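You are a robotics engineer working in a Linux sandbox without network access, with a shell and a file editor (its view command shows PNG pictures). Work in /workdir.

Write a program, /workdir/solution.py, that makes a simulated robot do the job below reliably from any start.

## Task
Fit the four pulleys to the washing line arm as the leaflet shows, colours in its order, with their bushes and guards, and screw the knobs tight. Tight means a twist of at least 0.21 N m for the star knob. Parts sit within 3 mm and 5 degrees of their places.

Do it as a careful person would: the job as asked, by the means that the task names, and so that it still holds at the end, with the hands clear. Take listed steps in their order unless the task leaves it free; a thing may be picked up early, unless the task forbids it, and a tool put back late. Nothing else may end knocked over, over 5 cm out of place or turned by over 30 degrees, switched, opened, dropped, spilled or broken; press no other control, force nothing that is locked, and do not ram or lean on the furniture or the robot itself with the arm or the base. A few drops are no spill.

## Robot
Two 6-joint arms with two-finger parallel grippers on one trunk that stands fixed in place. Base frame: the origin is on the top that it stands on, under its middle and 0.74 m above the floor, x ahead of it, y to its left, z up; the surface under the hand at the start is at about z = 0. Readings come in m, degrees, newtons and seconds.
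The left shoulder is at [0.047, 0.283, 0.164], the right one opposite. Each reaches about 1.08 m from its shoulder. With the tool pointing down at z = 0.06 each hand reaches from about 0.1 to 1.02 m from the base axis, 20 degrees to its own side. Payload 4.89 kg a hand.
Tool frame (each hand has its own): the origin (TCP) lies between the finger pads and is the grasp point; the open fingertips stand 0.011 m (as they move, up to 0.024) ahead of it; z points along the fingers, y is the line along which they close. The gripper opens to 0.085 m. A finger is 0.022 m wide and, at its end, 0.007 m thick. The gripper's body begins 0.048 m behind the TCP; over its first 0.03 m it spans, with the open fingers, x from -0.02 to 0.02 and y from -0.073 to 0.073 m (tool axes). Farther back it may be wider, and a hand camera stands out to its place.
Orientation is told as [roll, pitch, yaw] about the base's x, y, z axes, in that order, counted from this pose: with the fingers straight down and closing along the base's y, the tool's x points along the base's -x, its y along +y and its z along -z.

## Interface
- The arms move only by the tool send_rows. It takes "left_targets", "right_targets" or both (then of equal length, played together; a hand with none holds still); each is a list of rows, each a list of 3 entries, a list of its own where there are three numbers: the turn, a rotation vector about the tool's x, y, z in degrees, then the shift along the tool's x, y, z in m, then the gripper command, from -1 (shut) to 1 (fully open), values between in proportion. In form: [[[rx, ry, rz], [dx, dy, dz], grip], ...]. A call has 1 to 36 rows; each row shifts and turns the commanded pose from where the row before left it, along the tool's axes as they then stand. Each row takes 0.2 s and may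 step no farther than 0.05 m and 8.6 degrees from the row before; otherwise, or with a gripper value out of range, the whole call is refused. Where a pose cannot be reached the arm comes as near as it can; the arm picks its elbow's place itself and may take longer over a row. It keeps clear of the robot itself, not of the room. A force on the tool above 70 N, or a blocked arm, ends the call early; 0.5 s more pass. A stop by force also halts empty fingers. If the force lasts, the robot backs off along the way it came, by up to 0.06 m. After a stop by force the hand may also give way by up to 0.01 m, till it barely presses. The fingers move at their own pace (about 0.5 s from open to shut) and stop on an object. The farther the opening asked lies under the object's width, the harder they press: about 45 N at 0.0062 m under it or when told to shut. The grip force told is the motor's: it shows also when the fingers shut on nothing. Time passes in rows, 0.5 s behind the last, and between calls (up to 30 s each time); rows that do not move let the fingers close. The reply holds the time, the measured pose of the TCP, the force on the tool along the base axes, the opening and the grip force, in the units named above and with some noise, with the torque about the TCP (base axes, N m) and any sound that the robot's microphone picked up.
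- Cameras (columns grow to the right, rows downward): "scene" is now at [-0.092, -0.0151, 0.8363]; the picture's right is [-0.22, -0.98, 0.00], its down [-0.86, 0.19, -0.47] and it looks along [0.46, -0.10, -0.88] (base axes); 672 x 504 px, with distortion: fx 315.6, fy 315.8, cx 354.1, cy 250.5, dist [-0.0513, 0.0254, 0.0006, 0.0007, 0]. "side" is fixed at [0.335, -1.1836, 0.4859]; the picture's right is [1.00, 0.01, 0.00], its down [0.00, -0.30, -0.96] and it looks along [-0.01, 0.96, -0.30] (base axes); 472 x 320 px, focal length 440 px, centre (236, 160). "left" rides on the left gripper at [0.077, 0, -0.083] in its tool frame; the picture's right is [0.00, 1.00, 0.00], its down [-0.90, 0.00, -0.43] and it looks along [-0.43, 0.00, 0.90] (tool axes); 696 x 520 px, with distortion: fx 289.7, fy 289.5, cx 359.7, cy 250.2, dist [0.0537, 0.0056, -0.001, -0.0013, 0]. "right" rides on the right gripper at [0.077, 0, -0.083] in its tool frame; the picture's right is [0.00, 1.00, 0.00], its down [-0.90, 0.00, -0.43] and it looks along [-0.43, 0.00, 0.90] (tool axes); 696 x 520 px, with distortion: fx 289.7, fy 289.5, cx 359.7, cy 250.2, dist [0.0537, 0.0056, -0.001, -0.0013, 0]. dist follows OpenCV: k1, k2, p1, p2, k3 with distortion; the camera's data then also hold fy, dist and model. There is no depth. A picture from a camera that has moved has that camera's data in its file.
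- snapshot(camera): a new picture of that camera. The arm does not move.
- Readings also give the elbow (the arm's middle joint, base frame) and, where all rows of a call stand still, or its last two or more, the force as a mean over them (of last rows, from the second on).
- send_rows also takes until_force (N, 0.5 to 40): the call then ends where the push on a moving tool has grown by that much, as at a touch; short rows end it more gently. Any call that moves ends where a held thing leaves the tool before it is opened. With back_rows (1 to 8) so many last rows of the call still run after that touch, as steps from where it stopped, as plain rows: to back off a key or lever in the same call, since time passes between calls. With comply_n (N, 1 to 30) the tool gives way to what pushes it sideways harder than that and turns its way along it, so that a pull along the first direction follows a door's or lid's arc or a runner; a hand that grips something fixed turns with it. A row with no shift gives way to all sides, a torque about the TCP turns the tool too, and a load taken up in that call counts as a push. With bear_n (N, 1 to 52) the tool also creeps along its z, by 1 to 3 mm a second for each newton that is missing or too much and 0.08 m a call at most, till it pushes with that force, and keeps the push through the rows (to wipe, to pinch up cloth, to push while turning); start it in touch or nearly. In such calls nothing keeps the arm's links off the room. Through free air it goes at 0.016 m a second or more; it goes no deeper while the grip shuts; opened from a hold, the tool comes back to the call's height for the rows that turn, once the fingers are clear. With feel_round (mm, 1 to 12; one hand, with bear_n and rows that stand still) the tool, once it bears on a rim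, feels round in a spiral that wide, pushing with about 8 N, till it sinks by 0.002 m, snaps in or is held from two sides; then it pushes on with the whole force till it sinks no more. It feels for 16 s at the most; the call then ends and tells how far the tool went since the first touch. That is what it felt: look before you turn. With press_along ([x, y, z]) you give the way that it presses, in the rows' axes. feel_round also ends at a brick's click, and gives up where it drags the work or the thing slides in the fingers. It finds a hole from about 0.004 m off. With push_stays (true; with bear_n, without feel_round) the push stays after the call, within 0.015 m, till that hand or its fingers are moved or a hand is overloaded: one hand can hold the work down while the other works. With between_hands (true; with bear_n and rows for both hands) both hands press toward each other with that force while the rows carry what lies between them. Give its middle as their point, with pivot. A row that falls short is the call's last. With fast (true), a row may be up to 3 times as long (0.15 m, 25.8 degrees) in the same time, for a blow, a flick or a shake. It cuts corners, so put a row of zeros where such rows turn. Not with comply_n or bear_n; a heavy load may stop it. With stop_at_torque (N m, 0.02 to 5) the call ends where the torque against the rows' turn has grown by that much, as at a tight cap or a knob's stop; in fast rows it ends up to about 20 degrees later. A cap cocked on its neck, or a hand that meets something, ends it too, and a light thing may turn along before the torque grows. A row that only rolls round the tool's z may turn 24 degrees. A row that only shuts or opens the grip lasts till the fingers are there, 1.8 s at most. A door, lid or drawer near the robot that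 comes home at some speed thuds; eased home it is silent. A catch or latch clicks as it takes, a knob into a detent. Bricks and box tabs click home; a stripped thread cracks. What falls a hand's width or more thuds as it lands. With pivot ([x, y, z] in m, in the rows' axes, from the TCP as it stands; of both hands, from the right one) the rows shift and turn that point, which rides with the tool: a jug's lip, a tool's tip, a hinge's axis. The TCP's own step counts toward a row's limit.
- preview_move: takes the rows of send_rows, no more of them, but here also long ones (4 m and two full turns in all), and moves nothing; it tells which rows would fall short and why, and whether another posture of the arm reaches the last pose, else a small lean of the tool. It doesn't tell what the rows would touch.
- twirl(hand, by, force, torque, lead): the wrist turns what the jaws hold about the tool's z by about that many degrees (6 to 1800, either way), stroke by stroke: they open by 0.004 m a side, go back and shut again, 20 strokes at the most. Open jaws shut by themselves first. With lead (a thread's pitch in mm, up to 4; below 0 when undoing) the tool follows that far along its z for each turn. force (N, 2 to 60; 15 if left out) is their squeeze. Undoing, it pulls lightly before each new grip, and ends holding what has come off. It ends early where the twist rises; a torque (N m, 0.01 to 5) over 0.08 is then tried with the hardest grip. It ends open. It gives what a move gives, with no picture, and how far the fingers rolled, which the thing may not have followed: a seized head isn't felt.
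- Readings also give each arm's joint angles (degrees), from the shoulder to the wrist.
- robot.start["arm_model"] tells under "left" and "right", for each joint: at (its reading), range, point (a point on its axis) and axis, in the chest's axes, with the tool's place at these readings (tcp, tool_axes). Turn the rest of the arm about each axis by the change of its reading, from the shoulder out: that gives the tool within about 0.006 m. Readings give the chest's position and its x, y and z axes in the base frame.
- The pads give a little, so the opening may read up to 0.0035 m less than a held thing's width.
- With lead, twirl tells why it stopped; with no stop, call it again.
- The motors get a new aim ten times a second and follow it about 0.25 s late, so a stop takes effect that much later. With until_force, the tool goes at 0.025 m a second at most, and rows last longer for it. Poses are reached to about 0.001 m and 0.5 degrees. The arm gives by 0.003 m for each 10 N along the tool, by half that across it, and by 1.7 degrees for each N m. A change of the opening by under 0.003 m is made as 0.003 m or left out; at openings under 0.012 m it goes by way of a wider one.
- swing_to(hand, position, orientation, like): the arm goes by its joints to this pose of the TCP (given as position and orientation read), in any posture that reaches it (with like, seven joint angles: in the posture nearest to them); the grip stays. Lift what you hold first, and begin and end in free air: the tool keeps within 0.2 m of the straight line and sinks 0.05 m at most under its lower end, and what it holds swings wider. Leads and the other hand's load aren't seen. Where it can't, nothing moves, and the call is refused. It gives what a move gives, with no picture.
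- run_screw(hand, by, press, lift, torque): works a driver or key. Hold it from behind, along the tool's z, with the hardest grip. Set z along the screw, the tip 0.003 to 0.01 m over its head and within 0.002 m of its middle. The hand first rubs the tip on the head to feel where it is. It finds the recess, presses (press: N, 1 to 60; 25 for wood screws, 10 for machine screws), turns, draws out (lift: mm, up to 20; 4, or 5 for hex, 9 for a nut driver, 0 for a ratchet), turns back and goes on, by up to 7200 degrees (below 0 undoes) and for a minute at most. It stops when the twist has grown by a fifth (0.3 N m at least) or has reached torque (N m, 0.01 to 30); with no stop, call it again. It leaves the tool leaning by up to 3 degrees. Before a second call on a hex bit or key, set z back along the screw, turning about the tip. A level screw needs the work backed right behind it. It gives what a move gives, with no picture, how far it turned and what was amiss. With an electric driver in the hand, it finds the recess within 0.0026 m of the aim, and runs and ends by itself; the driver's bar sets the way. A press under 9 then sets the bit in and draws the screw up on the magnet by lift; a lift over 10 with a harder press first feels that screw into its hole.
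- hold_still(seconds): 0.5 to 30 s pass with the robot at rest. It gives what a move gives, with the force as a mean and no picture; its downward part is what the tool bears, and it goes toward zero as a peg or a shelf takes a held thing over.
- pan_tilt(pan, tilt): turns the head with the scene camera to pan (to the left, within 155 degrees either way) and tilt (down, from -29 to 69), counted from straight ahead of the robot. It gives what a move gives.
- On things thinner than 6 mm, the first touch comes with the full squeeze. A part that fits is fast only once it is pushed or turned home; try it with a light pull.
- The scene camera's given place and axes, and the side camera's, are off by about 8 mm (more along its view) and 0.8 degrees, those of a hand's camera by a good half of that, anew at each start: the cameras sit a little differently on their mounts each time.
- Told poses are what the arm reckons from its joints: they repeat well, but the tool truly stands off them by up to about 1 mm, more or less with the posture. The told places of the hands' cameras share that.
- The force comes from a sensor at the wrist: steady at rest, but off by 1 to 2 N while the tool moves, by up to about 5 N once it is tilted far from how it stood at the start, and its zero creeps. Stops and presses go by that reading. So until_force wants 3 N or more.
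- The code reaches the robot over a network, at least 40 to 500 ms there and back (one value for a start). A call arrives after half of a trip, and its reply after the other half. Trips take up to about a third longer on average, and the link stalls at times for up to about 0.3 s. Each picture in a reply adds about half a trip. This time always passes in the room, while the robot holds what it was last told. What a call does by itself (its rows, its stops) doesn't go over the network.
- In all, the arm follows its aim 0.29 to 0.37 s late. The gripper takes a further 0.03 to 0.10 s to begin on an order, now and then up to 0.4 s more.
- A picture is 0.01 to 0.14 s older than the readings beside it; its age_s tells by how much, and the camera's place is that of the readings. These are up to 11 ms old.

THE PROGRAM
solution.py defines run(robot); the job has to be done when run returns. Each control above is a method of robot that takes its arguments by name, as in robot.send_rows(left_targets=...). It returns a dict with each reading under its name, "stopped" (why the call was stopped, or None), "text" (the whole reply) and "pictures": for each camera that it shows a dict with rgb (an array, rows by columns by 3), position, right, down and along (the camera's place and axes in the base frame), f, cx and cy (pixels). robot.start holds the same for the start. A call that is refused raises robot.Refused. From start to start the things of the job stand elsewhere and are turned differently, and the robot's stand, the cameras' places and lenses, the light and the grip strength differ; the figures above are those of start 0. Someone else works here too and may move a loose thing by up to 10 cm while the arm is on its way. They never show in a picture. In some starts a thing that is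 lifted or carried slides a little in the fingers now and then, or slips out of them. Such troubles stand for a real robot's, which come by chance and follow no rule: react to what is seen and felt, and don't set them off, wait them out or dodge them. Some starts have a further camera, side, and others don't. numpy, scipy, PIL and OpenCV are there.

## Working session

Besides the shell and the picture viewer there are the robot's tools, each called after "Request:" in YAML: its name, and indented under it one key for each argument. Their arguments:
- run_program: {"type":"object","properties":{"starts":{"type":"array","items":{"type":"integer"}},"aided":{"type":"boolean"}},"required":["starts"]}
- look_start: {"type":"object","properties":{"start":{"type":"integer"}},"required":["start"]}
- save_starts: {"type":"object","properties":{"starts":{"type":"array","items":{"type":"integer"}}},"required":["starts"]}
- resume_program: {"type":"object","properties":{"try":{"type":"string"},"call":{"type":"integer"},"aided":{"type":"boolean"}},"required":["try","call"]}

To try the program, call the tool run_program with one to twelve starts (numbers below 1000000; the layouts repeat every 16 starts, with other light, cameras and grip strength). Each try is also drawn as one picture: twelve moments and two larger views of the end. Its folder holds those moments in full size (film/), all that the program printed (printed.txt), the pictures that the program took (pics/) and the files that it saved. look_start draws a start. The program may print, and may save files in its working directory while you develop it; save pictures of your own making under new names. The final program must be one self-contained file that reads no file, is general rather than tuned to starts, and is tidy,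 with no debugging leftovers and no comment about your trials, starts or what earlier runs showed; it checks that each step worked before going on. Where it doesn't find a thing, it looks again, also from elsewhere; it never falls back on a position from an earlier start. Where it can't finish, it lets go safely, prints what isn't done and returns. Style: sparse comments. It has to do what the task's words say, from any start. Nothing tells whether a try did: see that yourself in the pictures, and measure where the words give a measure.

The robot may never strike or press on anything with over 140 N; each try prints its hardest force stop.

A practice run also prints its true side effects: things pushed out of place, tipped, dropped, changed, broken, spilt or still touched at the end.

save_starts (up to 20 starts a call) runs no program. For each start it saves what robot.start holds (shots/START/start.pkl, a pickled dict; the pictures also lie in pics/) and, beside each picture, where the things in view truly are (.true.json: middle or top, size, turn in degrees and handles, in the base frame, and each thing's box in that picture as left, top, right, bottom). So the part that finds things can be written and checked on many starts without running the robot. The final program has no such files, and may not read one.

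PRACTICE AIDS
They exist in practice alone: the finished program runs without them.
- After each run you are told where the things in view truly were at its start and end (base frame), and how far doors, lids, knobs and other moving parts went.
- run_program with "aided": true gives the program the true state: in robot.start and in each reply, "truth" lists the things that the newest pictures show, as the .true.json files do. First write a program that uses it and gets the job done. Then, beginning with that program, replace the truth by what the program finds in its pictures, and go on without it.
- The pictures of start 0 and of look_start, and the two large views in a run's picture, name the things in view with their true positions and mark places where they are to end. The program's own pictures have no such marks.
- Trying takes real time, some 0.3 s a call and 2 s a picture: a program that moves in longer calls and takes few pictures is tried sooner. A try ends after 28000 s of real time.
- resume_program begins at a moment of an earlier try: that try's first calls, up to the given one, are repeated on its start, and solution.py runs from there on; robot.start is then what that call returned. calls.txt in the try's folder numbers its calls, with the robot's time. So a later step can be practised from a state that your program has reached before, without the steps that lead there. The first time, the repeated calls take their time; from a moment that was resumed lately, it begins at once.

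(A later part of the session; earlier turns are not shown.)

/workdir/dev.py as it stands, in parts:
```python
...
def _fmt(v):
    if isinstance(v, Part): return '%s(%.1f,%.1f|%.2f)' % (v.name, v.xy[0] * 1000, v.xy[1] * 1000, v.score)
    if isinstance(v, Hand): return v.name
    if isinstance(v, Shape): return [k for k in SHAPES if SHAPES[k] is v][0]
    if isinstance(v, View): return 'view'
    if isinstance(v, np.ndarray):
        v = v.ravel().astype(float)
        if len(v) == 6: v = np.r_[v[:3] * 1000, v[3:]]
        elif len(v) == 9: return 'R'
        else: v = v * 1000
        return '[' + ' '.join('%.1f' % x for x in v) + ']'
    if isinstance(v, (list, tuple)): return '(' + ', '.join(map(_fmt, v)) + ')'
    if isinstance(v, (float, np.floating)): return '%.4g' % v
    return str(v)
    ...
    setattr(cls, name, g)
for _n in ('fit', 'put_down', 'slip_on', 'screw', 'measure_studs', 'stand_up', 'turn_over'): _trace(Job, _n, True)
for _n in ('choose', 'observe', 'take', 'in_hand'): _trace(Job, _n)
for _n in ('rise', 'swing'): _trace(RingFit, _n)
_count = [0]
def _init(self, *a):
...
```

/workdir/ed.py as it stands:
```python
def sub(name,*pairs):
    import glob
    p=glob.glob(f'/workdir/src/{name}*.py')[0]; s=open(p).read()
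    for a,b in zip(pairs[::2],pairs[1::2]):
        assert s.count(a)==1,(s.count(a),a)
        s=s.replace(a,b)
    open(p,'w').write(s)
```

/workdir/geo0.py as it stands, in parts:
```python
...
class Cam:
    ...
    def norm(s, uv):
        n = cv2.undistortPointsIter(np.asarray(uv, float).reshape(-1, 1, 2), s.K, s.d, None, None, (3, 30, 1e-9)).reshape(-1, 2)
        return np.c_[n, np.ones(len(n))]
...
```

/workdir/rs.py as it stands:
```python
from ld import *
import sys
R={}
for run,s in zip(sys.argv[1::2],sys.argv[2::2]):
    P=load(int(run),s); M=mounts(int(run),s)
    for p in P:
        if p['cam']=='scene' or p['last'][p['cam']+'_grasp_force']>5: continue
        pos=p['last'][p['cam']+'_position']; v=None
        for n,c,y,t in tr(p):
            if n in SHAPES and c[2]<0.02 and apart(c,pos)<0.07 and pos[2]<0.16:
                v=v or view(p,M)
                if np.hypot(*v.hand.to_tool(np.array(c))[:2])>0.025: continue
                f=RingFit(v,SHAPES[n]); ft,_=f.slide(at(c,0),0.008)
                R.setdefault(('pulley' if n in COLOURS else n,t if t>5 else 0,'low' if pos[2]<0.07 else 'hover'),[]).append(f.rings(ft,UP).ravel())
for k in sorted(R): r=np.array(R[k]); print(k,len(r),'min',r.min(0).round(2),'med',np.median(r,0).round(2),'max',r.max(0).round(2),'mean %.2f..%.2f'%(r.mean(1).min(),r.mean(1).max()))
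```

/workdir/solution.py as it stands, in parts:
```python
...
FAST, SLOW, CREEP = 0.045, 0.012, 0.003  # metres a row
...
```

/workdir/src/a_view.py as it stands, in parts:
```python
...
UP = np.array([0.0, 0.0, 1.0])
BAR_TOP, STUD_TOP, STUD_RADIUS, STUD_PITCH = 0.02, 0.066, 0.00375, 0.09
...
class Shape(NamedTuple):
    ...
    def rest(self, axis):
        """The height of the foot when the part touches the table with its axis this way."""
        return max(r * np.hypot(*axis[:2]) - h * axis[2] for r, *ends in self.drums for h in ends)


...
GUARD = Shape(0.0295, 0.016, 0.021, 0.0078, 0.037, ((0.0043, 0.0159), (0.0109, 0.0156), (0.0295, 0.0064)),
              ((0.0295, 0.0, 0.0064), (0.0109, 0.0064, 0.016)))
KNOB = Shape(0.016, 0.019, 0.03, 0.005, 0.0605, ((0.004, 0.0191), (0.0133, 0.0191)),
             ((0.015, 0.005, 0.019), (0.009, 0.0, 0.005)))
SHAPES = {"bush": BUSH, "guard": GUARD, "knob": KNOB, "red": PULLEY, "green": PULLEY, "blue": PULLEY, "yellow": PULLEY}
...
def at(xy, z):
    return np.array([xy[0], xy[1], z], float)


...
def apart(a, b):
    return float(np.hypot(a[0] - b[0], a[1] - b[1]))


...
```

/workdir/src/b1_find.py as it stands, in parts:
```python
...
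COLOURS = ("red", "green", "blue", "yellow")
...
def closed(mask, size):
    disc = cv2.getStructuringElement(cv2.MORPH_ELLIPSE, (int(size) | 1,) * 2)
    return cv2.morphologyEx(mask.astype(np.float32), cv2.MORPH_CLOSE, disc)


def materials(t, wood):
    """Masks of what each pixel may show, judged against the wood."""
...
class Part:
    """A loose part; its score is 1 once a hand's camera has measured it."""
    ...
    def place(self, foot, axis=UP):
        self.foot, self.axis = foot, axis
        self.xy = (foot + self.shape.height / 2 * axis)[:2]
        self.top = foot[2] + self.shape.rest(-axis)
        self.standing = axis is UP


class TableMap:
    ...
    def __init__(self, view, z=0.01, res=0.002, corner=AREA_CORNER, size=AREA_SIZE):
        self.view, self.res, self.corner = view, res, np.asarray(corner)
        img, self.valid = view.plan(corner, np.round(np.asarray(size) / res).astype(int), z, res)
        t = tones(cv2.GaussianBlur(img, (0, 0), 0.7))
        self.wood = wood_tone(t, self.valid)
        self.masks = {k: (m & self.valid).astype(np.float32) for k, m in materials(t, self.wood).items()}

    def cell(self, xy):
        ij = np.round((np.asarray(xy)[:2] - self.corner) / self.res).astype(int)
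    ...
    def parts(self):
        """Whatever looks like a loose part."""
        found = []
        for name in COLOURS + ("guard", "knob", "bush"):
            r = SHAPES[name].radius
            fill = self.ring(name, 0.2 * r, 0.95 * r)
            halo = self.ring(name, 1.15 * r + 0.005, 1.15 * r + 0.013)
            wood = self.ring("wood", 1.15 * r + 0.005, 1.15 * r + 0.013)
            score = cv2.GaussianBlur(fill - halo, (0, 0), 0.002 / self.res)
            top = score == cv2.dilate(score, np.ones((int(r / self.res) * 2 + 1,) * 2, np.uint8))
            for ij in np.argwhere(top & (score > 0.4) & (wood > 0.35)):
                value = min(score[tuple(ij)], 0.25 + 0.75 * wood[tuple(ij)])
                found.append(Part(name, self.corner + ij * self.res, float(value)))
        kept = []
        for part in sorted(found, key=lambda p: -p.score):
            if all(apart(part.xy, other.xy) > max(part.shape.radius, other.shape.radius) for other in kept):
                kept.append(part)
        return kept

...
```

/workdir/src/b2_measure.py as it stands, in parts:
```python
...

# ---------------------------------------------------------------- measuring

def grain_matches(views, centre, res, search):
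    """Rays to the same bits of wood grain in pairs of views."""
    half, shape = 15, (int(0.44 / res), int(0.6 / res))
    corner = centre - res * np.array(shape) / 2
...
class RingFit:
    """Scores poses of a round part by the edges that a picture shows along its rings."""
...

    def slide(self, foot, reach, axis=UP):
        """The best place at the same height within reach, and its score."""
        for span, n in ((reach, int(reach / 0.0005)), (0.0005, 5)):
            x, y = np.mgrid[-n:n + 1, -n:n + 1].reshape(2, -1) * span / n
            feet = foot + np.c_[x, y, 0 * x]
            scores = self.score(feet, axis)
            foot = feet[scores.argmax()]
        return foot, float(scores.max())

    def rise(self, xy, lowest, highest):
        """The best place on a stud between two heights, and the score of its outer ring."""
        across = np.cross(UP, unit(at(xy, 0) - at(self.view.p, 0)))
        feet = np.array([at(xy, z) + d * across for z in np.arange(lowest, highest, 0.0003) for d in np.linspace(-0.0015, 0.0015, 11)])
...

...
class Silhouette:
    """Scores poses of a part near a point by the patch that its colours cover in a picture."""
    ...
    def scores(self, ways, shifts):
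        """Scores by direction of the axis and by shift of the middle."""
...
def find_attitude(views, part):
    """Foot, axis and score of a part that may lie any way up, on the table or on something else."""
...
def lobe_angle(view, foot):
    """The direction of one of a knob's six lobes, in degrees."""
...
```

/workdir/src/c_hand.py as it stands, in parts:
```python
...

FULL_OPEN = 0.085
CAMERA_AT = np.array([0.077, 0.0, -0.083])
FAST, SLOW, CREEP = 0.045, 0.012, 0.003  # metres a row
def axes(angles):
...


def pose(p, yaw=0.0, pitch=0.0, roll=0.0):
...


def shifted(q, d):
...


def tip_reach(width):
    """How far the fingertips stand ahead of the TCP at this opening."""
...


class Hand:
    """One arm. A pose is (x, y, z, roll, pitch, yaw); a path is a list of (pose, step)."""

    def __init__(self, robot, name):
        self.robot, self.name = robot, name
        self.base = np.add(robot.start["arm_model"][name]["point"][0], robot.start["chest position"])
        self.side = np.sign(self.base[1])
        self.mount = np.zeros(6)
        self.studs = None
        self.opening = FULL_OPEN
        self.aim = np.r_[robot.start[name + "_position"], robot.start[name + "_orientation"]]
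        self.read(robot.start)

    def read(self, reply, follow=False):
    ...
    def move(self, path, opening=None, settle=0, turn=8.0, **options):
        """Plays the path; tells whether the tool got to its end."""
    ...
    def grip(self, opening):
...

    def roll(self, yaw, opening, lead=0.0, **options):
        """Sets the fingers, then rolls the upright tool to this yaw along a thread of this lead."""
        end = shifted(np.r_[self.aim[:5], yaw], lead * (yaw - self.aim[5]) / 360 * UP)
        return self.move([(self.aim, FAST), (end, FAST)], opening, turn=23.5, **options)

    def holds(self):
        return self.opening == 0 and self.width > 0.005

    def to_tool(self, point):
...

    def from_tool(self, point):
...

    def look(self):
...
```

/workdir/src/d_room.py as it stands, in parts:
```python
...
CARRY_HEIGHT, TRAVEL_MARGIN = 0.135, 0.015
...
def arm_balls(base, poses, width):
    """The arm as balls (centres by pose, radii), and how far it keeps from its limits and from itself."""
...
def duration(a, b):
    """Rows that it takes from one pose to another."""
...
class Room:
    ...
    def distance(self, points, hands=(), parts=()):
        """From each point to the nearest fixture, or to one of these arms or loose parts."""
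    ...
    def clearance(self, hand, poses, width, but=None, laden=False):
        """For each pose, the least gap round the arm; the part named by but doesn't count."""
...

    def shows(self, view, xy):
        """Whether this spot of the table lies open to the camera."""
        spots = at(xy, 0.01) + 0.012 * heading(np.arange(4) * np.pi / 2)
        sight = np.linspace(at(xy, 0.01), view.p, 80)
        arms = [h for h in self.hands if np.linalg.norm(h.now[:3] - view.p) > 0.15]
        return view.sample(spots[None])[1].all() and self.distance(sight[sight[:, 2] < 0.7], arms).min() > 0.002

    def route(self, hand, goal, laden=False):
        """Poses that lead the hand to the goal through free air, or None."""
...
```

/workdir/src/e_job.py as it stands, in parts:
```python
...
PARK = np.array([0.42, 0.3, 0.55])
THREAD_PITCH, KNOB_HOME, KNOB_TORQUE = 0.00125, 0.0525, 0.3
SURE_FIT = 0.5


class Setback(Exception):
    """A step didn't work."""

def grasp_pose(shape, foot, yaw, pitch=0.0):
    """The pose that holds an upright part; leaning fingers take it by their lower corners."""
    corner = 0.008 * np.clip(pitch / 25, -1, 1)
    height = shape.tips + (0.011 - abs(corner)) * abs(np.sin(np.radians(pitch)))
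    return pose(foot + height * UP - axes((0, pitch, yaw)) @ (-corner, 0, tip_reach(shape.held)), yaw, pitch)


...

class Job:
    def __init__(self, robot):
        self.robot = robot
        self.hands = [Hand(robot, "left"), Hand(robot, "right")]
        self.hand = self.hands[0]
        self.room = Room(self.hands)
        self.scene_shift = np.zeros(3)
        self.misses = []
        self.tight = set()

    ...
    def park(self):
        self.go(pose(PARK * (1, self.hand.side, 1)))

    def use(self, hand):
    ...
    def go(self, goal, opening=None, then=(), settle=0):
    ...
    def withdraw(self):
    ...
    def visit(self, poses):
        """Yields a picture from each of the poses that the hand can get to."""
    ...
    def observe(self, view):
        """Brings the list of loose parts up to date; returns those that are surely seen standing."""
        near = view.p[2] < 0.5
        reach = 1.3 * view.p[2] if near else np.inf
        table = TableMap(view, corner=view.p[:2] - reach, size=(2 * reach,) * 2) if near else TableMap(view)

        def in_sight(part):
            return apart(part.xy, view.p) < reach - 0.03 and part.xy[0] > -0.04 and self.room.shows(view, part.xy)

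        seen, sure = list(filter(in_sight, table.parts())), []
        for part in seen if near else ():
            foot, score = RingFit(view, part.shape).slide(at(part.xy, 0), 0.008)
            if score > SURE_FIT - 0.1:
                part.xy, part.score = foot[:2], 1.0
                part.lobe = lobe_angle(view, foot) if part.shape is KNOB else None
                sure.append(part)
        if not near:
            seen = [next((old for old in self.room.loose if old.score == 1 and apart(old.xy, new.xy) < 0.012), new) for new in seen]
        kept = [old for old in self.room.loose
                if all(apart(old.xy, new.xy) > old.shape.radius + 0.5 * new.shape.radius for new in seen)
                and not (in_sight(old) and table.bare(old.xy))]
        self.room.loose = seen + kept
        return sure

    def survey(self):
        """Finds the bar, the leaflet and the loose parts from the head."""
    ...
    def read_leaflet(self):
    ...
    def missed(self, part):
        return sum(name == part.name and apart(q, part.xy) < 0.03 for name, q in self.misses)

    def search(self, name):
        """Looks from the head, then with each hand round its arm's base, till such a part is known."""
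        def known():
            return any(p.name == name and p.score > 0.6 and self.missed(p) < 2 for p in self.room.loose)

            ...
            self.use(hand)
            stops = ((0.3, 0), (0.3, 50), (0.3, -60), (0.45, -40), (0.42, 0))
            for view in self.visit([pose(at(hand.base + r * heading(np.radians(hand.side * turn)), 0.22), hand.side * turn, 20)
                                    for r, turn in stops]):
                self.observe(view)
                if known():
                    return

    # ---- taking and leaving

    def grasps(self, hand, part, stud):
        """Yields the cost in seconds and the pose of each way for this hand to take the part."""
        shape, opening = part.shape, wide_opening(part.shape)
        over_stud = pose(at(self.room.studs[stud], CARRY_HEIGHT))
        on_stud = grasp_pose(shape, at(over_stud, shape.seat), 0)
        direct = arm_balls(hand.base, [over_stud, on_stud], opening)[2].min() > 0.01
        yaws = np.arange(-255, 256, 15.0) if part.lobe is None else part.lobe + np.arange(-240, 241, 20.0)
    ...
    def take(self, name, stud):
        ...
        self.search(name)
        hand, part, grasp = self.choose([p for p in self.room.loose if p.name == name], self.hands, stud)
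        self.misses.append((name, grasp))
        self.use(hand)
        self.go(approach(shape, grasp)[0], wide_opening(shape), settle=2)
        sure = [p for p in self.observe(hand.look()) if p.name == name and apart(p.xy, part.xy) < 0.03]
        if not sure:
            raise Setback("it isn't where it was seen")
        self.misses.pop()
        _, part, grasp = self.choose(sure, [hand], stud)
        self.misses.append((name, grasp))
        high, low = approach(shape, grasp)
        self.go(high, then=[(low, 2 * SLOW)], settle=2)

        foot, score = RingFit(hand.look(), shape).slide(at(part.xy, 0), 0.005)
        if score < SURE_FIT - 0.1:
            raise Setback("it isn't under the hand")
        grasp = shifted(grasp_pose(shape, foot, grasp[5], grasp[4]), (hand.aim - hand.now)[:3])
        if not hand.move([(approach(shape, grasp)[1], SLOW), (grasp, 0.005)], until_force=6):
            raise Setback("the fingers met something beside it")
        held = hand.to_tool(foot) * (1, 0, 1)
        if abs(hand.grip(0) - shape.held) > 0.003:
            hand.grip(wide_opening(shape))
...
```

View /workdir/v/a.png

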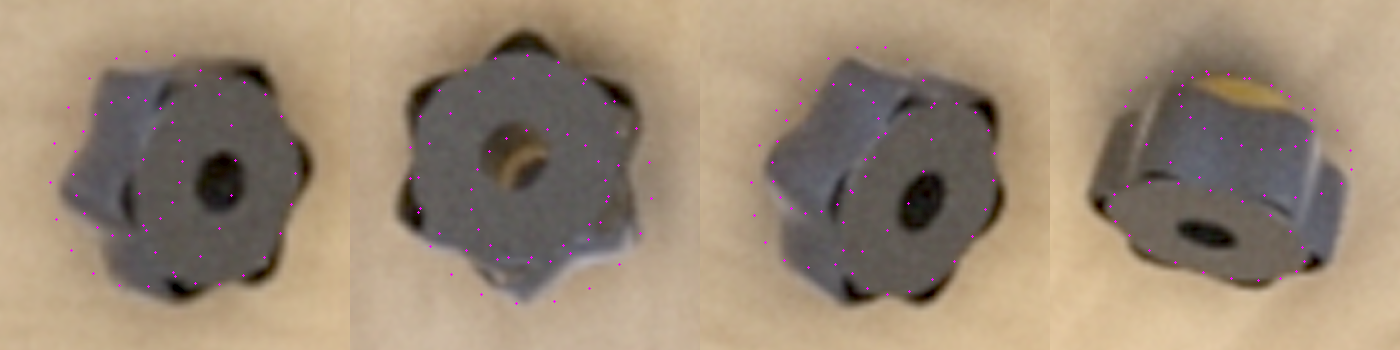

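```bash
cd /workdir && python - <<'E'
from ed import sub
sub('a_','((0.015, 0.005, 0.019), (0.009, 0.0, 0.005))','((0.0145, 0.0055, 0.019), (0.0095, 0.0, 0.0055))')
sub('b1_','''        self.standing = axis is UP
''','''        self.standing = axis is UP
        self.width = self.shape.held if self.standing else 2 * self.shape.drums[0][0]
''','''in materials(t, self.wood).items()}
''','''in materials(t, self.wood).items()}
        self.masks["bush"] = closed(self.masks["bush"], 5)  # bridges the glint on the brass
''')
sub('c_','''        self.studs = None
''','''        self.studs = self.load = None
''','''class Hand:
''','''class Load(NamedTuple):
    """A held part, with its foot and axis in the tool's frame."""
    name: str
    foot: np.ndarray
    axis: np.ndarray


class Hand:
''','''    def roll(self''','''    def release(self, gap):
        self.load = None
        self.grip(min(self.width + gap, FULL_OPEN))

    def roll(self''','return self.opening == 0 and self.width > 0.005','return self.load is not None and self.width > 0.005')
sub('d_','''    def shows(self, view, xy):
        """Whether this spot of the table lies open to the camera."""''','''    def shows(self, view, xy, over=0.0):
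        """Whether nothing higher than over hides this spot of the table from the camera."""''',
'sight[sight[:, 2] < 0.7]','sight[(over < sight[:, 2]) & (sight[:, 2] < 0.7)]')
p='src/e_job.py'; s=open(p).read()
a=s.index('def grasp_pose'); b=s.index('class Job')
s=s[:a]+'''def upright_grasp(shape, foot, yaw=0.0, pitch=0.0):
    """The pose that holds a standing part; leaning fingers take it by their lower corners."""
    corner = 0.008 * np.clip(pitch / 25, -1, 1)
    height = shape.tips + (FINGER_HALF - abs(corner)) * abs(np.sin(np.radians(pitch)))
    return pose(foot + height * UP - axes((0, pitch, yaw)) @ (-corner, 0, tip_reach(shape.held)), yaw, pitch)


def off_table(q, width):
    """The pose, raised as far as the fingertips need."""
    R = axes(q[3:])
    lowest = q[2] + tip_reach(width) * R[2, 2] - FINGER_HALF * abs(R[2, 0])
    return shifted(q, max(0.0, 0.002 - lowest) * UP)


def grasp_pose(part, yaw, pitch):
    """The pose that holds a loose part; one that has fallen over is taken where it is widest."""
    if part.standing:
        return upright_grasp(part.shape, part.foot, yaw, pitch)
    waist = part.foot + np.mean(part.shape.drums[0][1:]) * part.axis
    return off_table(pose(waist + axes((0, pitch, yaw))[:, 2] * (0.006 - tip_reach(part.width)), yaw, pitch), part.width)


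def grasp_angles(part):
    """Yaws with their costs, and pitches, worth trying on this part."""
    pitches = (0, 15, -15, 25, -25, 35, -35, 45) if part.standing else range(-54, 73, 3)
    if part.standing and part.lobe is not None:
        turns = np.arange(-240, 241, 20)
        return part.lobe + turns, 10 * (turns % 60 != 0), pitches
    if abs(part.axis[2]) < 0.97:
        turns = np.add.outer(np.arange(-360, 361, 180), (-20, 0, 20)).ravel()
        return np.degrees(np.arctan2(part.axis[1], part.axis[0])) + turns, 30 * (turns % 180 != 0), pitches
    turns = np.arange(-255, 256, 15)
    return turns, 0 * turns, pitches


def righting_pitch(axis):
    """The tool's pitch at which a held part with this axis stands upright."""
    return np.degrees(np.arctan2(axis[0], -axis[2]))


def approach(grasp):
    """The poses well over a part and just over it."""
    low = shifted(grasp, 0.026 * UP)
    return shifted(low, -0.08 * axes(grasp[3:])[:, 2]), low


'''+s[b:]
a=s.index('    # ---- taking and leaving')
s=s[:a]+'''    def examine(self, guess, doubtful):
        """The part under the hand as it is now; one that may not be standing is looked at from three sides."""
        hand, room = self.hand, self.room
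        views = [hand.look()]
        standing = self.observe(views[0])
        part = min((p for p in room.loose if p.name == guess.name), key=lambda p: apart(p.xy, guess.xy), default=None)
        if part is None or apart(part.xy, guess.xy) > 0.03:
            raise Setback("it isn't where it was seen")
        if part in standing and not doubtful:
            return part
        poses = np.array([pose(at(part.xy, part.top) - 0.08 * axes((0, pitch, yaw))[:, 2], yaw, pitch)
                          for pitch in (-10, 15, 35) for yaw in range(-180, 181, 15)])
        poses = poses[room.clearance(hand, poses, FULL_OPEN) > 0.012]
        eyes = poses[:, :3] + np.reshape([axes(q[3:]) @ CAMERA_AT for q in poses], (-1, 3))
        for _ in range(min(2, len(poses))):
            fresh = np.min([np.linalg.norm(eyes - view.p, axis=1) for view in views], axis=0).clip(0, 0.15)
            views += self.visit([poses[np.argmax(fresh - 0.0002 * abs(poses[:, 5] - hand.now[5]))]])
        foot, axis, score = find_attitude(views, part)
        if score < 0.45:
            room.loose.remove(part)
            raise Setback("what was taken for it looks different from near by")
        lift = foot[2] - part.shape.rest(axis)
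        if axis[2] < np.cos(np.radians(25 if part in standing else 10)):
            part.place(foot, axis)
            self.fallen.add(part.name)
        elif lift > 0.004 or part not in standing:
            part.place(at(foot, foot[2] if lift > 0.004 else 0))
        return part

    # ---- taking and leaving

    def reaches(self, hand, shape, stud):
        xy = self.room.studs[stud]
        return arm_balls(hand.base, [pose(at(xy, CARRY_HEIGHT)), upright_grasp(shape, at(xy, shape.seat))], shape.held)[2].min() > 0.01

    def grasps(self, hand, part, stud):
        """Yields the cost, roughly in seconds, and the pose of each way for this hand to take the part."""
        over_stud, direct = pose(at(self.room.studs[stud], CARRY_HEIGHT)), self.reaches(hand, part.shape, stud)
        yaws, yaw_costs, pitches = grasp_angles(part)
        missed = self.missed(part)
        for pitch in pitches:
            grasps = np.array([grasp_pose(part, yaw, pitch) for yaw in yaws])
            high, low = np.swapaxes([approach(q) for q in grasps], 0, 1)
            gaps = np.min([self.room.clearance(hand, q, part.width + WIDE_GAP, part) for q in (grasps, low, (low + high) / 2, high)], axis=0)
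            for q, start, gap, cost in zip(grasps, high, gaps, yaw_costs):
                cost += 0.2 * (duration(hand.now, start) + duration(start, over_stud)) + 80 * max(0, 1 - gap / 0.014) ** 2
                cost += 20 * (pitch != 0 or not direct) + 0.2 * abs(pitch) + 8 * (hand is not self.hand)
                cost += 30 * (part.score < 0.6) + sum(30 + 30 * (abs(old - q)[3:].max() < 25) for old in missed)
                righting = righting_pitch(part.axis @ axes(q[3:]))
                cost += 1.5 * abs(righting - np.clip(righting, -35, 45))
                if gap > 0:
                    yield cost, q
            if part.standing and pitch == 0 and gaps.max() > 0.014 and not missed:
                return

    def choose(self, parts, hands, stud):
        options = [(cost, hand, part, q) for hand in hands for part in parts for cost, q in self.grasps(hand, part, stud)]
        if not options:
            raise Setback("none was found that a hand can take")
        return min(options, key=lambda option: option[0])[1:]

    def take(self, name, stud):
        """Picks up a part of this kind; tells whether it is held straight."""
        self.search(name)
        hand, part, grasp = self.choose([p for p in self.room.loose if p.name == name], self.hands, stud)
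        doubtful = name in self.fallen or self.missed(part)
        self.misses.append((name, part.xy, grasp))
        self.use(hand)
        self.go(approach(grasp)[0], part.width + WIDE_GAP, settle=2)
        part = self.examine(part, doubtful)
        grasp = self.choose([part], [hand], stud, )[2]
        self.misses[-1] = (name, part.xy, grasp)
        high, low = approach(grasp)
        self.go(high, part.width + WIDE_GAP, then=[(low, 2 * SLOW)], settle=2)
        self.confirm(part)
        grasp = shifted(grasp_pose(part, grasp[5], grasp[4]), (hand.aim - hand.now)[:3])
        self.close_on(part, grasp)
        self.misses.pop()
        self.room.loose.remove(part)
        if not hand.move([(low, SLOW), (high, 2 * SLOW)]):
            raise Setback("it didn't come up with the hand")
        return part.standing and grasp[4] == 0

    def confirm(self, part):
        """Takes a last look at the part from just over it."""
        view = self.hand.look()
        if part.standing:
            fit = RingFit(view, part.shape)
            foot, _ = fit.slide(part.foot, 0.005)
            if fit.stands(foot):
                return part.place(foot)
        elif Silhouette(view, part.name, part.foot + part.shape.height / 2 * part.axis).scores([part.axis], np.zeros((1, 3))) > 0.2:
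            return
        raise Setback("it isn't under the hand")

    def close_on(self, part, grasp):
        hand = self.hand
        if not hand.move([(approach(grasp)[1], SLOW), (grasp, 0.005)], until_force=6):
            raise Setback("the fingers met something beside it")
        load = Load(part.name, hand.to_tool(part.foot) * (1, 0, 1), part.axis @ axes(hand.now[3:]))
        if abs(hand.grip(0) - part.width) > 0.0035:
            hand.grip(part.width + WIDE_GAP)
            raise Setback("the fingers didn't get it")
        hand.load = load

    def landing(self, spot, yaw, pitch):
        """The pose in which the held part meets the table at this spot."""
        R, load = axes((0, pitch, yaw)), self.hand.load
        return off_table(pose(at(spot, SHAPES[load.name].rest(R @ load.axis)) - R @ load.foot, yaw, pitch), self.hand.width)

    def put_down(self):
        """Sets the held part on a free spot of the table, as upright as the hand can lean."""
        hand, room = self.hand, self.room
        name, opening = hand.load.name, min(hand.width + WIDE_GAP, FULL_OPEN)
        for pitch in np.linspace(np.clip(righting_pitch(hand.load.axis), -60, 72), 0, 40):
            centres, radii, _ = arm_balls(hand.base, self.landing(PARK, 0, pitch), opening)
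            if (centres[0, :, 2] - radii)[radii > 0.015].min() > 0.009:
                break
        spots = room.studs.mean(0) + np.mgrid[-0.14:0.2:0.02, -0.36:0.37:0.02].reshape(2, -1).T
        space = room.distance(np.c_[spots, np.full(len(spots), 0.02)], parts=room.loose)
        space = np.minimum(space, np.min([np.linalg.norm(spots - h.base[:2], axis=1) - 0.24 for h in self.hands], axis=0))
        far = np.linalg.norm(spots - hand.now[:2], axis=1)
        tried = []
        for spot in spots[np.argsort(0.1 * far - space.clip(0, 0.08))][:80]:
            downs = np.array([self.landing(spot, yaw, pitch) for yaw in range(-180, 181, 20)])
            gaps = room.clearance(hand, [q for down in downs for q in (down, *approach(down))], opening)
            downs = downs[gaps.reshape(-1, 3).min(1) > 0.008]
            if not len(downs) or any(apart(spot, old) < 0.06 for old in tried):
                continue
            tried.append(spot)
            down = min(downs, key=lambda q: abs(q[5] - hand.now[5]) + 0.5 * abs(q[5]))
            high, low = approach(down)
            if room.route(hand, high, laden=True) is None:
                continue
            self.go(high, then=[(low, 2 * SLOW)])
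            hand.move([(shifted(down, -0.0015 * UP), 0.004)], until_force=5)
            if not hand.holds():
                raise Setback("it slipped out of the fingers")
            if hand.now[2] < down[2] + 0.012:
                room.loose.append(Part(name, hand.from_tool(hand.load.foot), 0.9))
                hand.release(WIDE_GAP)
                return self.withdraw()
            self.withdraw()
        raise Setback("found no free spot to put it down")

    # ---- fitting

    def fetch(self, name, stud):
        """Brings a part over the stud's tip. One that can't go there as it is held is set down anew instead."""
        straight = self.take(name, stud)
        hand, shape = self.hand, SHAPES[name]
        if not straight or not self.reaches(hand, shape, stud):
            self.put_down()
            return False
        self.go(pose(at(hand.studs[stud], CARRY_HEIGHT)), settle=2)
        self.check_load()
        return True

    def check_load(self):
        """Measures how the part now sits in the fingers."""
        hand, taken = self.hand, self.hand.load
        shape = SHAPES[taken.name]
        foot, swing, score = RingFit(hand.look(), shape).swing(hand.from_tool(taken.foot), axes(hand.now[3:]))
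        if not hand.holds() or score < SURE_FIT:
            raise Setback("it isn't seen in the fingers")
        foot, angle = hand.to_tool(foot), np.radians(swing)
        hand.load = Load(taken.name, foot, np.array([np.sin(angle), 0, -np.cos(angle)]))
        if abs(swing) > 2 or foot[2] - taken.foot[2] > 0.005 or (shape is KNOB and abs(foot[0]) > 0.0015):
            raise Setback("it has slid in the fingers")

    def slip_on(self, shape, stud):
        """Lowers the held part over the stud till it meets something."""
        hand = self.hand

        def toward(z):
            return shifted(hand.aim, at(hand.studs[stud], z) - hand.from_tool(hand.load.foot))

        for gap in (0.01, 0.004):
            if not hand.move([(toward(STUD_TOP + gap), SLOW)], settle=1):
                raise Setback("the hand was stopped over the stud")
        hand.move([(toward(STUD_TOP + 0.003), CREEP), (toward(shape.seat - 0.0015), CREEP)], until_force=10)

    def retake(self, name, stud, height):
        """Takes hold of a part that is on its stud but not home."""
        part = Part(name, self.hand.studs[stud], 1.0)
        part.place(at(part.xy, height))
        self.hand.grip(part.width + WIDE_GAP)
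        self.close_on(part, grasp_pose(part, self.hand.aim[5], 0))

    def seat(self, shape):
        """Presses the held part home, or screws it home, and lets go."""
        hand = self.hand

        def proud():
            return hand.from_tool(hand.load.foot)[2] - shape.seat

        for force in (8, 12, 30):
            if proud() > 0.002 and hand.holds():
                hand.move([], settle=3, bear_n=force, feel_round=4)
        if not hand.holds() or proud() > min(0.008, 0.6 * (STUD_TOP - shape.seat)):
            raise Setback("it didn't go onto its stud")
        if shape is KNOB:
            self.screw()
        else:
            hand.release(SMALL_GAP)

    def screw(self):
        """Runs the held knob down its thread and tightens it."""
        hand = self.hand
        hand.load = None
        yaws = hand.aim[5] + np.arange(-300, 301, 10)
        yaws = yaws[(self.room.clearance(hand, [pose(hand.aim, yaw) for yaw in yaws], 0.045) > 0.003) | (yaws == hand.aim[5])]
        for _ in range(12):
            if not hand.roll(yaws.min(), KNOB.held - 0.003, THREAD_PITCH, stop_at_torque=0.08):
                break
            hand.roll(yaws.min() + np.ptp(yaws) // 60 * 60, KNOB.held + SMALL_GAP)
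        for _ in range(4):
            reply = self.robot.twirl(hand=hand.name, by=720, force=20, torque=KNOB_TORQUE, lead=1000 * THREAD_PITCH)
            hand.read(reply, follow=True)
            hand.opening = hand.width
            if "rose to the torque" in (reply["stopped"] or ""):
                return
        raise Setback("it doesn't get tight")

    def height_on_stud(self, shape, stud):
        """The height at which the hand's camera shows such a part's foot on the stud, or None."""
        self.use(min(self.hands, key=lambda h: (not self.reaches(h, shape, stud), h is not self.hand)))
        hand = self.hand
        if apart(hand.aim, hand.studs[stud]) < 0.01 and abs(hand.aim[4]) < 2:
            hand.move([(shifted(hand.aim, (0.11 - hand.aim[2]) * UP), 2 * SLOW)], settle=2)
        else:
            self.go(pose(at(hand.studs[stud], 0.125)), FULL_OPEN, settle=2)
        for again in (False, True):
            if again:
                self.withdraw()
                self.go(pose(hand.aim, hand.aim[5] - np.copysign(70, hand.aim[5])), FULL_OPEN, settle=2)
            foot, score = RingFit(hand.look(), shape).rise(hand.studs[stud], min(shape.seat, KNOB_HOME) - 0.004, STUD_TOP + 0.003)
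            if score > SURE_FIT:
                return foot[2]
        return None

    def recover(self):
        """Frees the hand after a setback, and looks where things have got to."""
        hand = self.hand
        if hand.load and not hand.holds():
            self.fallen.add(hand.load.name)
            hand.release(FULL_OPEN)
        self.withdraw()
        if hand.holds():
            return self.put_down()
        for view in self.visit([shifted(hand.aim, max(0, 0.2 - hand.aim[2]) * UP)]):
            self.observe(view)

    def fit(self, name, stud):
        """Fits one part, with further tries after setbacks; tells whether it is seen in its seat."""
        shape, height, upset, brought = SHAPES[name], None, False, False

        def home():
            return height is not None and abs(height - min(shape.seat, KNOB_HOME)) < (0.0025 if shape is KNOB else 0.006)

        for _ in range(TRIES):
            try:
                if upset:
                    self.recover()
                    height = self.height_on_stud(shape, stud) if brought else None
                    upset = brought = False
                if shape is KNOB or not home():
                    if height is None and not self.fetch(name, stud):
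                        continue
                    brought = True
                    if height is None:
                        self.slip_on(shape, stud)
                    else:
                        self.retake(name, stud, height)
                    self.seat(shape)
                    height = self.height_on_stud(shape, stud)
                if not home():
                    raise Setback("it isn't seen in its seat")
                self.room.stacks[stud].append(name)
                self.withdraw()
                return True
            except (Setback, self.robot.Refused) as why:
                print(f"{LABELS.get(name, name)} for stud {stud + 1}: {why}")
                upset = True
                brought = brought or (self.hand.load is not None and apart(self.hand.now, self.room.studs[stud]) < 0.03)
        self.recover()
        return False

    def do(self):
        self.survey()
        colours = self.read_leaflet()
        for level, names in enumerate((["bush"] * 4, colours, ["guard"] * 4, ["knob"] * 4)):
            for stud, name in list(enumerate(names)) * 2:
                if len(self.room.stacks[stud]) == level:
                    self.fit(name, stud)

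    def stand_back(self):
        """Leaves the hands empty and clear of the work."""
        hand = self.hand
        for step in (self.withdraw, lambda: hand.holds() and self.put_down(), self.withdraw, self.park):
            try:
                step()
            except (Setback, self.robot.Refused) as why:
                print(f"While standing back: {why}")


def run(robot):
    job = Job(robot)
    try:
        job.do()
    except (Setback, robot.Refused) as why:
        print(f"Can't go on: {why}")
    job.stand_back()
    missing = [f"{kind} on stud {stud + 1}" for stud, stack in enumerate(job.room.stacks)
               for kind in ("bush", "pulley", "guard", "tight knob")[len(stack):]]
    print("Not done: " + ", ".join(missing) if missing else "All four pulleys are fitted and their knobs are tight.")
'''
open(p,'w').write(s)
sub('e_','SURE_FIT = 0.5\n','WIDE_GAP, SMALL_GAP = 0.018, 0.012\nTRIES = 10\nLABELS = {colour: colour + " pulley" for colour in COLOURS}\n',
'self.tight = set()','self.fallen = set()',
'''            return apart(part.xy, view.p) < reach - 0.03 and part.xy[0] > -0.04 and self.room.shows(view, part.xy)
''','''            over = 0.0 if part.shape is GUARD else BAR_TOP + 0.004  # the bar is as grey as a guard
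            return apart(part.xy, view.p) < reach - 0.03 and part.xy[0] > -0.04 and self.room.shows(view, part.xy, over)
''',
'''            foot, score = RingFit(view, part.shape).slide(at(part.xy, 0), 0.008)
            if score > SURE_FIT - 0.1:
                part.xy, part.score = foot[:2], 1.0
                part.lobe = lobe_angle(view, foot) if part.shape is KNOB else None
                sure.append(part)
        if not near:
            seen = [next((old for old in self.room.loose if old.score == 1 and apart(old.xy, new.xy) < 0.012), new) for new in seen]
''','''            fit = RingFit(view, part.shape)
            foot, _ = fit.slide(part.foot, 0.008)
            if fit.stands(foot):
                part.place(foot)
                part.score, part.lobe = 1.0, lobe_angle(view, foot) if part.shape is KNOB else None
                sure.append(part)
        seen = [next((old for old in self.room.loose if new.score < old.score == 1 and apart(old.xy, new.xy) < 0.012), new) for new in seen]
''','''        return sum(name == part.name and apart(q, part.xy) < 0.03 for name, q in self.misses)''','''        """The grasps that have failed on this part."""
        return [grasp for name, xy, grasp in self.misses if name == part.name and apart(xy, part.xy) < 0.03]''',
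'self.missed(p) < 2','len(self.missed(p)) < 2',
'''        grasp = self.choose([part], [hand], stud, )[2]
        self.misses[-1] = (name, part.xy, grasp)
''','''        self.misses.pop()
        options = list(self.grasps(hand, part, stud))
        grasp = min(options, key=lambda option: option[0])[1] if options else grasp
        self.misses.append((name, part.xy, grasp))
        if not options:
            raise Setback("this hand can't get at it")
''',
'''            part.place(at(foot, foot[2] if lift > 0.004 else 0))
''','''            part.place(at(foot, foot[2] if lift > 0.004 else 0))
        part.score = 1.0
''',
'''        self.go(pose(PARK * (1, self.hand.side, 1)))''','''        if self.room.studs is not None:
            self.go(pose(PARK * (1, self.hand.side, 1)))''')
sub('b2_','''    def slide(self, foot''','''    def stands(self, foot):
        rings = self.rings(foot, UP)
        return rings.mean() > SURE_FIT and rings[-1, 0] > 0.6 * SURE_FIT

    def slide(self, foot''','''# ---------------------------------------------------------------- measuring
''','''# ---------------------------------------------------------------- measuring

SURE_FIT = 0.4

''')
sub('c_','FULL_OPEN = 0.085','FULL_OPEN, FINGER_HALF = 0.085, 0.011')
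sub('b1_','float(value)))','min(float(value), 0.99)))')
E
cat fake.py plan0.py
```

```text
from ld import *
L=pickle.load(open('/workdir/lay.pkl','rb'))
class FR:
    def __init__(s,st): s.start=st
def room(s):
    st=shot(s); hands=[Hand(FR(st),n) for n in ('left','right')]; r=Room(hands); l=L[s]
    v=View(st['pictures']['scene']); seen=TableMap(v).parts()
    d=[np.array(c[:2])-p.xy for n,c in l['parts'] for p in seen if p.name==n and apart(c,p.xy)<0.04]; d=np.median(d,axis=0)
    r.studs=l['bar'][0]+d+np.outer([.135,.045,-.045,-.135],[0,1])-[0,0.012]; r.leaflet=(l['leaf'][0]+d,l['leaf'][1]); r.left_wall=max(l['edge']+d[1]+0.03,0.53)
    r.loose=[Part(n,np.array(c[:2]),1) for n,c in l['parts']]
    return st,r,d
from fake import *
import sys
for s in map(int,sys.argv[1:]):
    st,r,d=room(s); j=Job(FR(st)); j.room=r; j.hands=r.hands[::-1]; j.hand=j.hands[0]
    for h in r.hands: h.now=pose(PARK*(1,h.side,1)); h.aim=h.now.copy()
    j.hand.now=pose(at(r.studs[1],CARRY_HEIGHT)); out=[]; t=time.time()
    for p in list(r.loose):
        j.hand.now=pose(PARK*(1,-1,1))
        try: h,_,q=j.choose([p],j.hands,1)
        except Setback: out.append(f'NONE {p.name} {p.xy}'); continue
        hi,lo=approach(p.shape,q); g=r.clearance(h,[q,lo,hi],wide_opening(p.shape),p).min()
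        h.aim=hi; h.width=h.opening=0.04; way=r.route(h,pose(at(r.studs[1],CARRY_HEIGHT)),True)
        if q[4] or g<0.012 or way is None or len(way)>1 or h.name=='left': out.append(f'{p.name}({p.xy[0]:.2f},{p.xy[1]:.2f}) {h.name[0]} y{q[5]:.0f} p{q[4]:.0f} g{g*1000:.0f} w{way and len(way)}')
    print(s,'%.0fs'%(time.time()-t),'; '.join(out))
```

```bash
cd /workdir && wc -l src/*.py && grep -n "def " src/e_job.py | tr -s ' ' | cut -c1-60 | tr '\n' ';' && python -c "from ld import *; print('ok')"
```

```text
  110 src/a_view.py
  146 src/b1_find.py
  291 src/b2_measure.py
  121 src/c_hand.py
  138 src/d_room.py
  550 src/e_job.py
 1356 total
16:def upright_grasp(shape, foot, yaw=0.0, pitch=0.0):;23:def off_table(q, width):;30:def grasp_pose(part, yaw, pitch):;38:def grasp_angles(part):;51:def righting_pitch(axis):;56:def approach(grasp):;63: def __init__(self, robot):;74: def park(self):;78: def use(self, hand):;83: def go(self, goal, opening=None, then=(), settle=0):;93: def withdraw(self):;100: def visit(self, poses):;112: def scene(self):;116: def observe(self, view):;122: def in_sight(part):;141: def survey(self):;172: def measure_studs(self):;194: def read_leaflet(self):;206: def missed(self, part):;210: def search(self, name):;212: def known():;230: def examine(self, guess, doubtful):;262: def reaches(self, hand, shape, stud):;266: def grasps(self, hand, part, stud):;286: def choose(self, parts, hands, stud):;292: def take(self, name, stud):;318: def confirm(self, part):;330: def close_on(self, part, grasp):;340: def landing(self, spot, yaw, pitch):;345: def put_down(self):;382: def fetch(self, name, stud):;393: def check_load(self):;405: def slip_on(self, shape, stud):;409: def toward(z):;417: def retake(self, name, stud, height):;424: def seat(self, shape):;428: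 def proud():;441: def screw(self):;459: def height_on_stud(self, shape, stud):;476: def recover(self):;488: def fit(self, name, stud):;492: def home():;523: def do(self):;531: def stand_back(self):;541:def run(robot):;ok
```

```bash
cd /workdir && grep -h -A1 "left the tool" runs/00[89]*/log.txt | cut -c1-200; cat > exp4.py <<'E'


def run(robot):
    global grasp_angles, _MAX
    _MAX = 14
    job = Job(robot); job.survey(); room = job.room
    rnd = np.random.default_rng(int(robot.start['pictures']['scene']['f'] * 1000))
    ga, choose = grasp_angles, job.choose
    for name in ('bush', str(rnd.choice(['yellow', 'blue'])), 'guard', 'knob'):
        p0 = int(rnd.choice({'bush': (0, -35), 'guard': (-35,), 'knob': (0, -15, -35)}.get(name, (-15,))))
        grasp_angles = lambda part: (*ga(part)[:2], (p0,))
        job.choose = choose
        for attempt in range(3):
            try:
                job.take(name, 1); break
            except Setback as e:
                print(e); job.recover()
        grasp_angles = ga
        hand = job.hand
        if hand.holds():
            spots = room.studs.mean(0) + np.mgrid[0.09:0.2:0.02, -0.45:0.35:0.02].reshape(2, -1).T
            order = np.argsort(-room.distance(np.c_[spots, np.full(len(spots), 0.02)], parts=room.loose))
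            z = 0.065 if name != 'bush' and name != 'knob' else float(rnd.choice([0.065, 0.1]))
            for spot, yaw in itertools.product(spots[order], (-30, 0, 30, -50, 50)):
                q = pose(at(spot, z), yaw, 78)
                if room.clearance(hand, [q, shifted(q, 0.1 * UP)], 0.085).min() > 0.01 and room.route(hand, shifted(q, 0.1 * UP), True): break
            job.go(shifted(q, 0.1 * UP), then=[(q, SLOW)], settle=1)
            hand.release(0.085); job.fallen.add(name)
            hand.move([(shifted(q, 0.12 * UP), FAST)])
            job.go(pose(at(spot, 0.2)), settle=2)
            things = [t for t in robot.snapshot(camera=hand.name)['truth'] if name in t['name']]
            if things:
                t = min(things, key=lambda t: apart(t['centre'], spot) - 0.2 * (t['tilt'] > 10))
                print('DUMP', name, p0, t['centre'], t['tilt'])
                others = [p.xy for p in room.loose if p.name == name]
                job.choose = lambda parts, hands, stud: choose([p for p in parts if all(apart(p.xy, o) > 0.02 for o in others)] or parts, hands, stud)
            job.recover()
        print('FIT', name, job.fit(name, 1))
    job.stand_back()
E
python - <<'E'
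s=open('/workdir/dev.py').read()
s=s.replace("'stand_up', 'turn_over')","'recover', 'retake')").replace("('choose', 'observe', 'take', 'in_hand')","('choose', 'observe', 'take', 'examine')")
s=s.replace("'%s(%.1f,%.1f|%.2f)' % (v.name, v.xy[0] * 1000, v.xy[1] * 1000, v.score)","'%s(%.0f,%.0f%s%s)' % (v.name, v.xy[0] * 1000, v.xy[1] * 1000, '|%.2f' % v.score if v.score < 1 else '', '' if v.standing and not v.foot[2] else ' z%.0f tilt %.0f' % (v.foot[2] * 1000, np.degrees(np.arccos(v.axis[2]))))")
s=s.replace("_count = [0]","""_fa = find_attitude
def find_attitude(views, part):
    r = _fa(views, part); print(' = attitude', part.name, len(views), _fmt(r[0]), 'tilt %.0f score %.2f' % (np.degrees(np.arccos(r[1][2])), r[2])); return r
_count = [0]""")
open('/workdir/dev.py','w').write(s)
E
cat src/*.py exp4.py dev.py > solution.py && python -m pyflakes solution.py 2>&1 | head; python -c "import solution"
```

```text
  #38 76s send_ r  [370.0, -25.8, 134.4] [-0.1, 0.1, -0.1] F [0.5, 0.0, -0.3] Mz -0.01 w0.0 17.3 {'stopped': 'row 7: the held thing left the tool'}
bush for stud 1: it didn't come up with the hand
--
  #76 156s send_ r  [113.4, -152.4, 117.9] [-0.2, -0.2, 44.9] F [-0.1, -0.4, -0.1] Mz -0.01 w0.0 30.1 {'stopped': 'row 6: the held thing left the tool', 'stops so far': 1}
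it didn't come up with the hand
python3.13: No module named pyflakes
```

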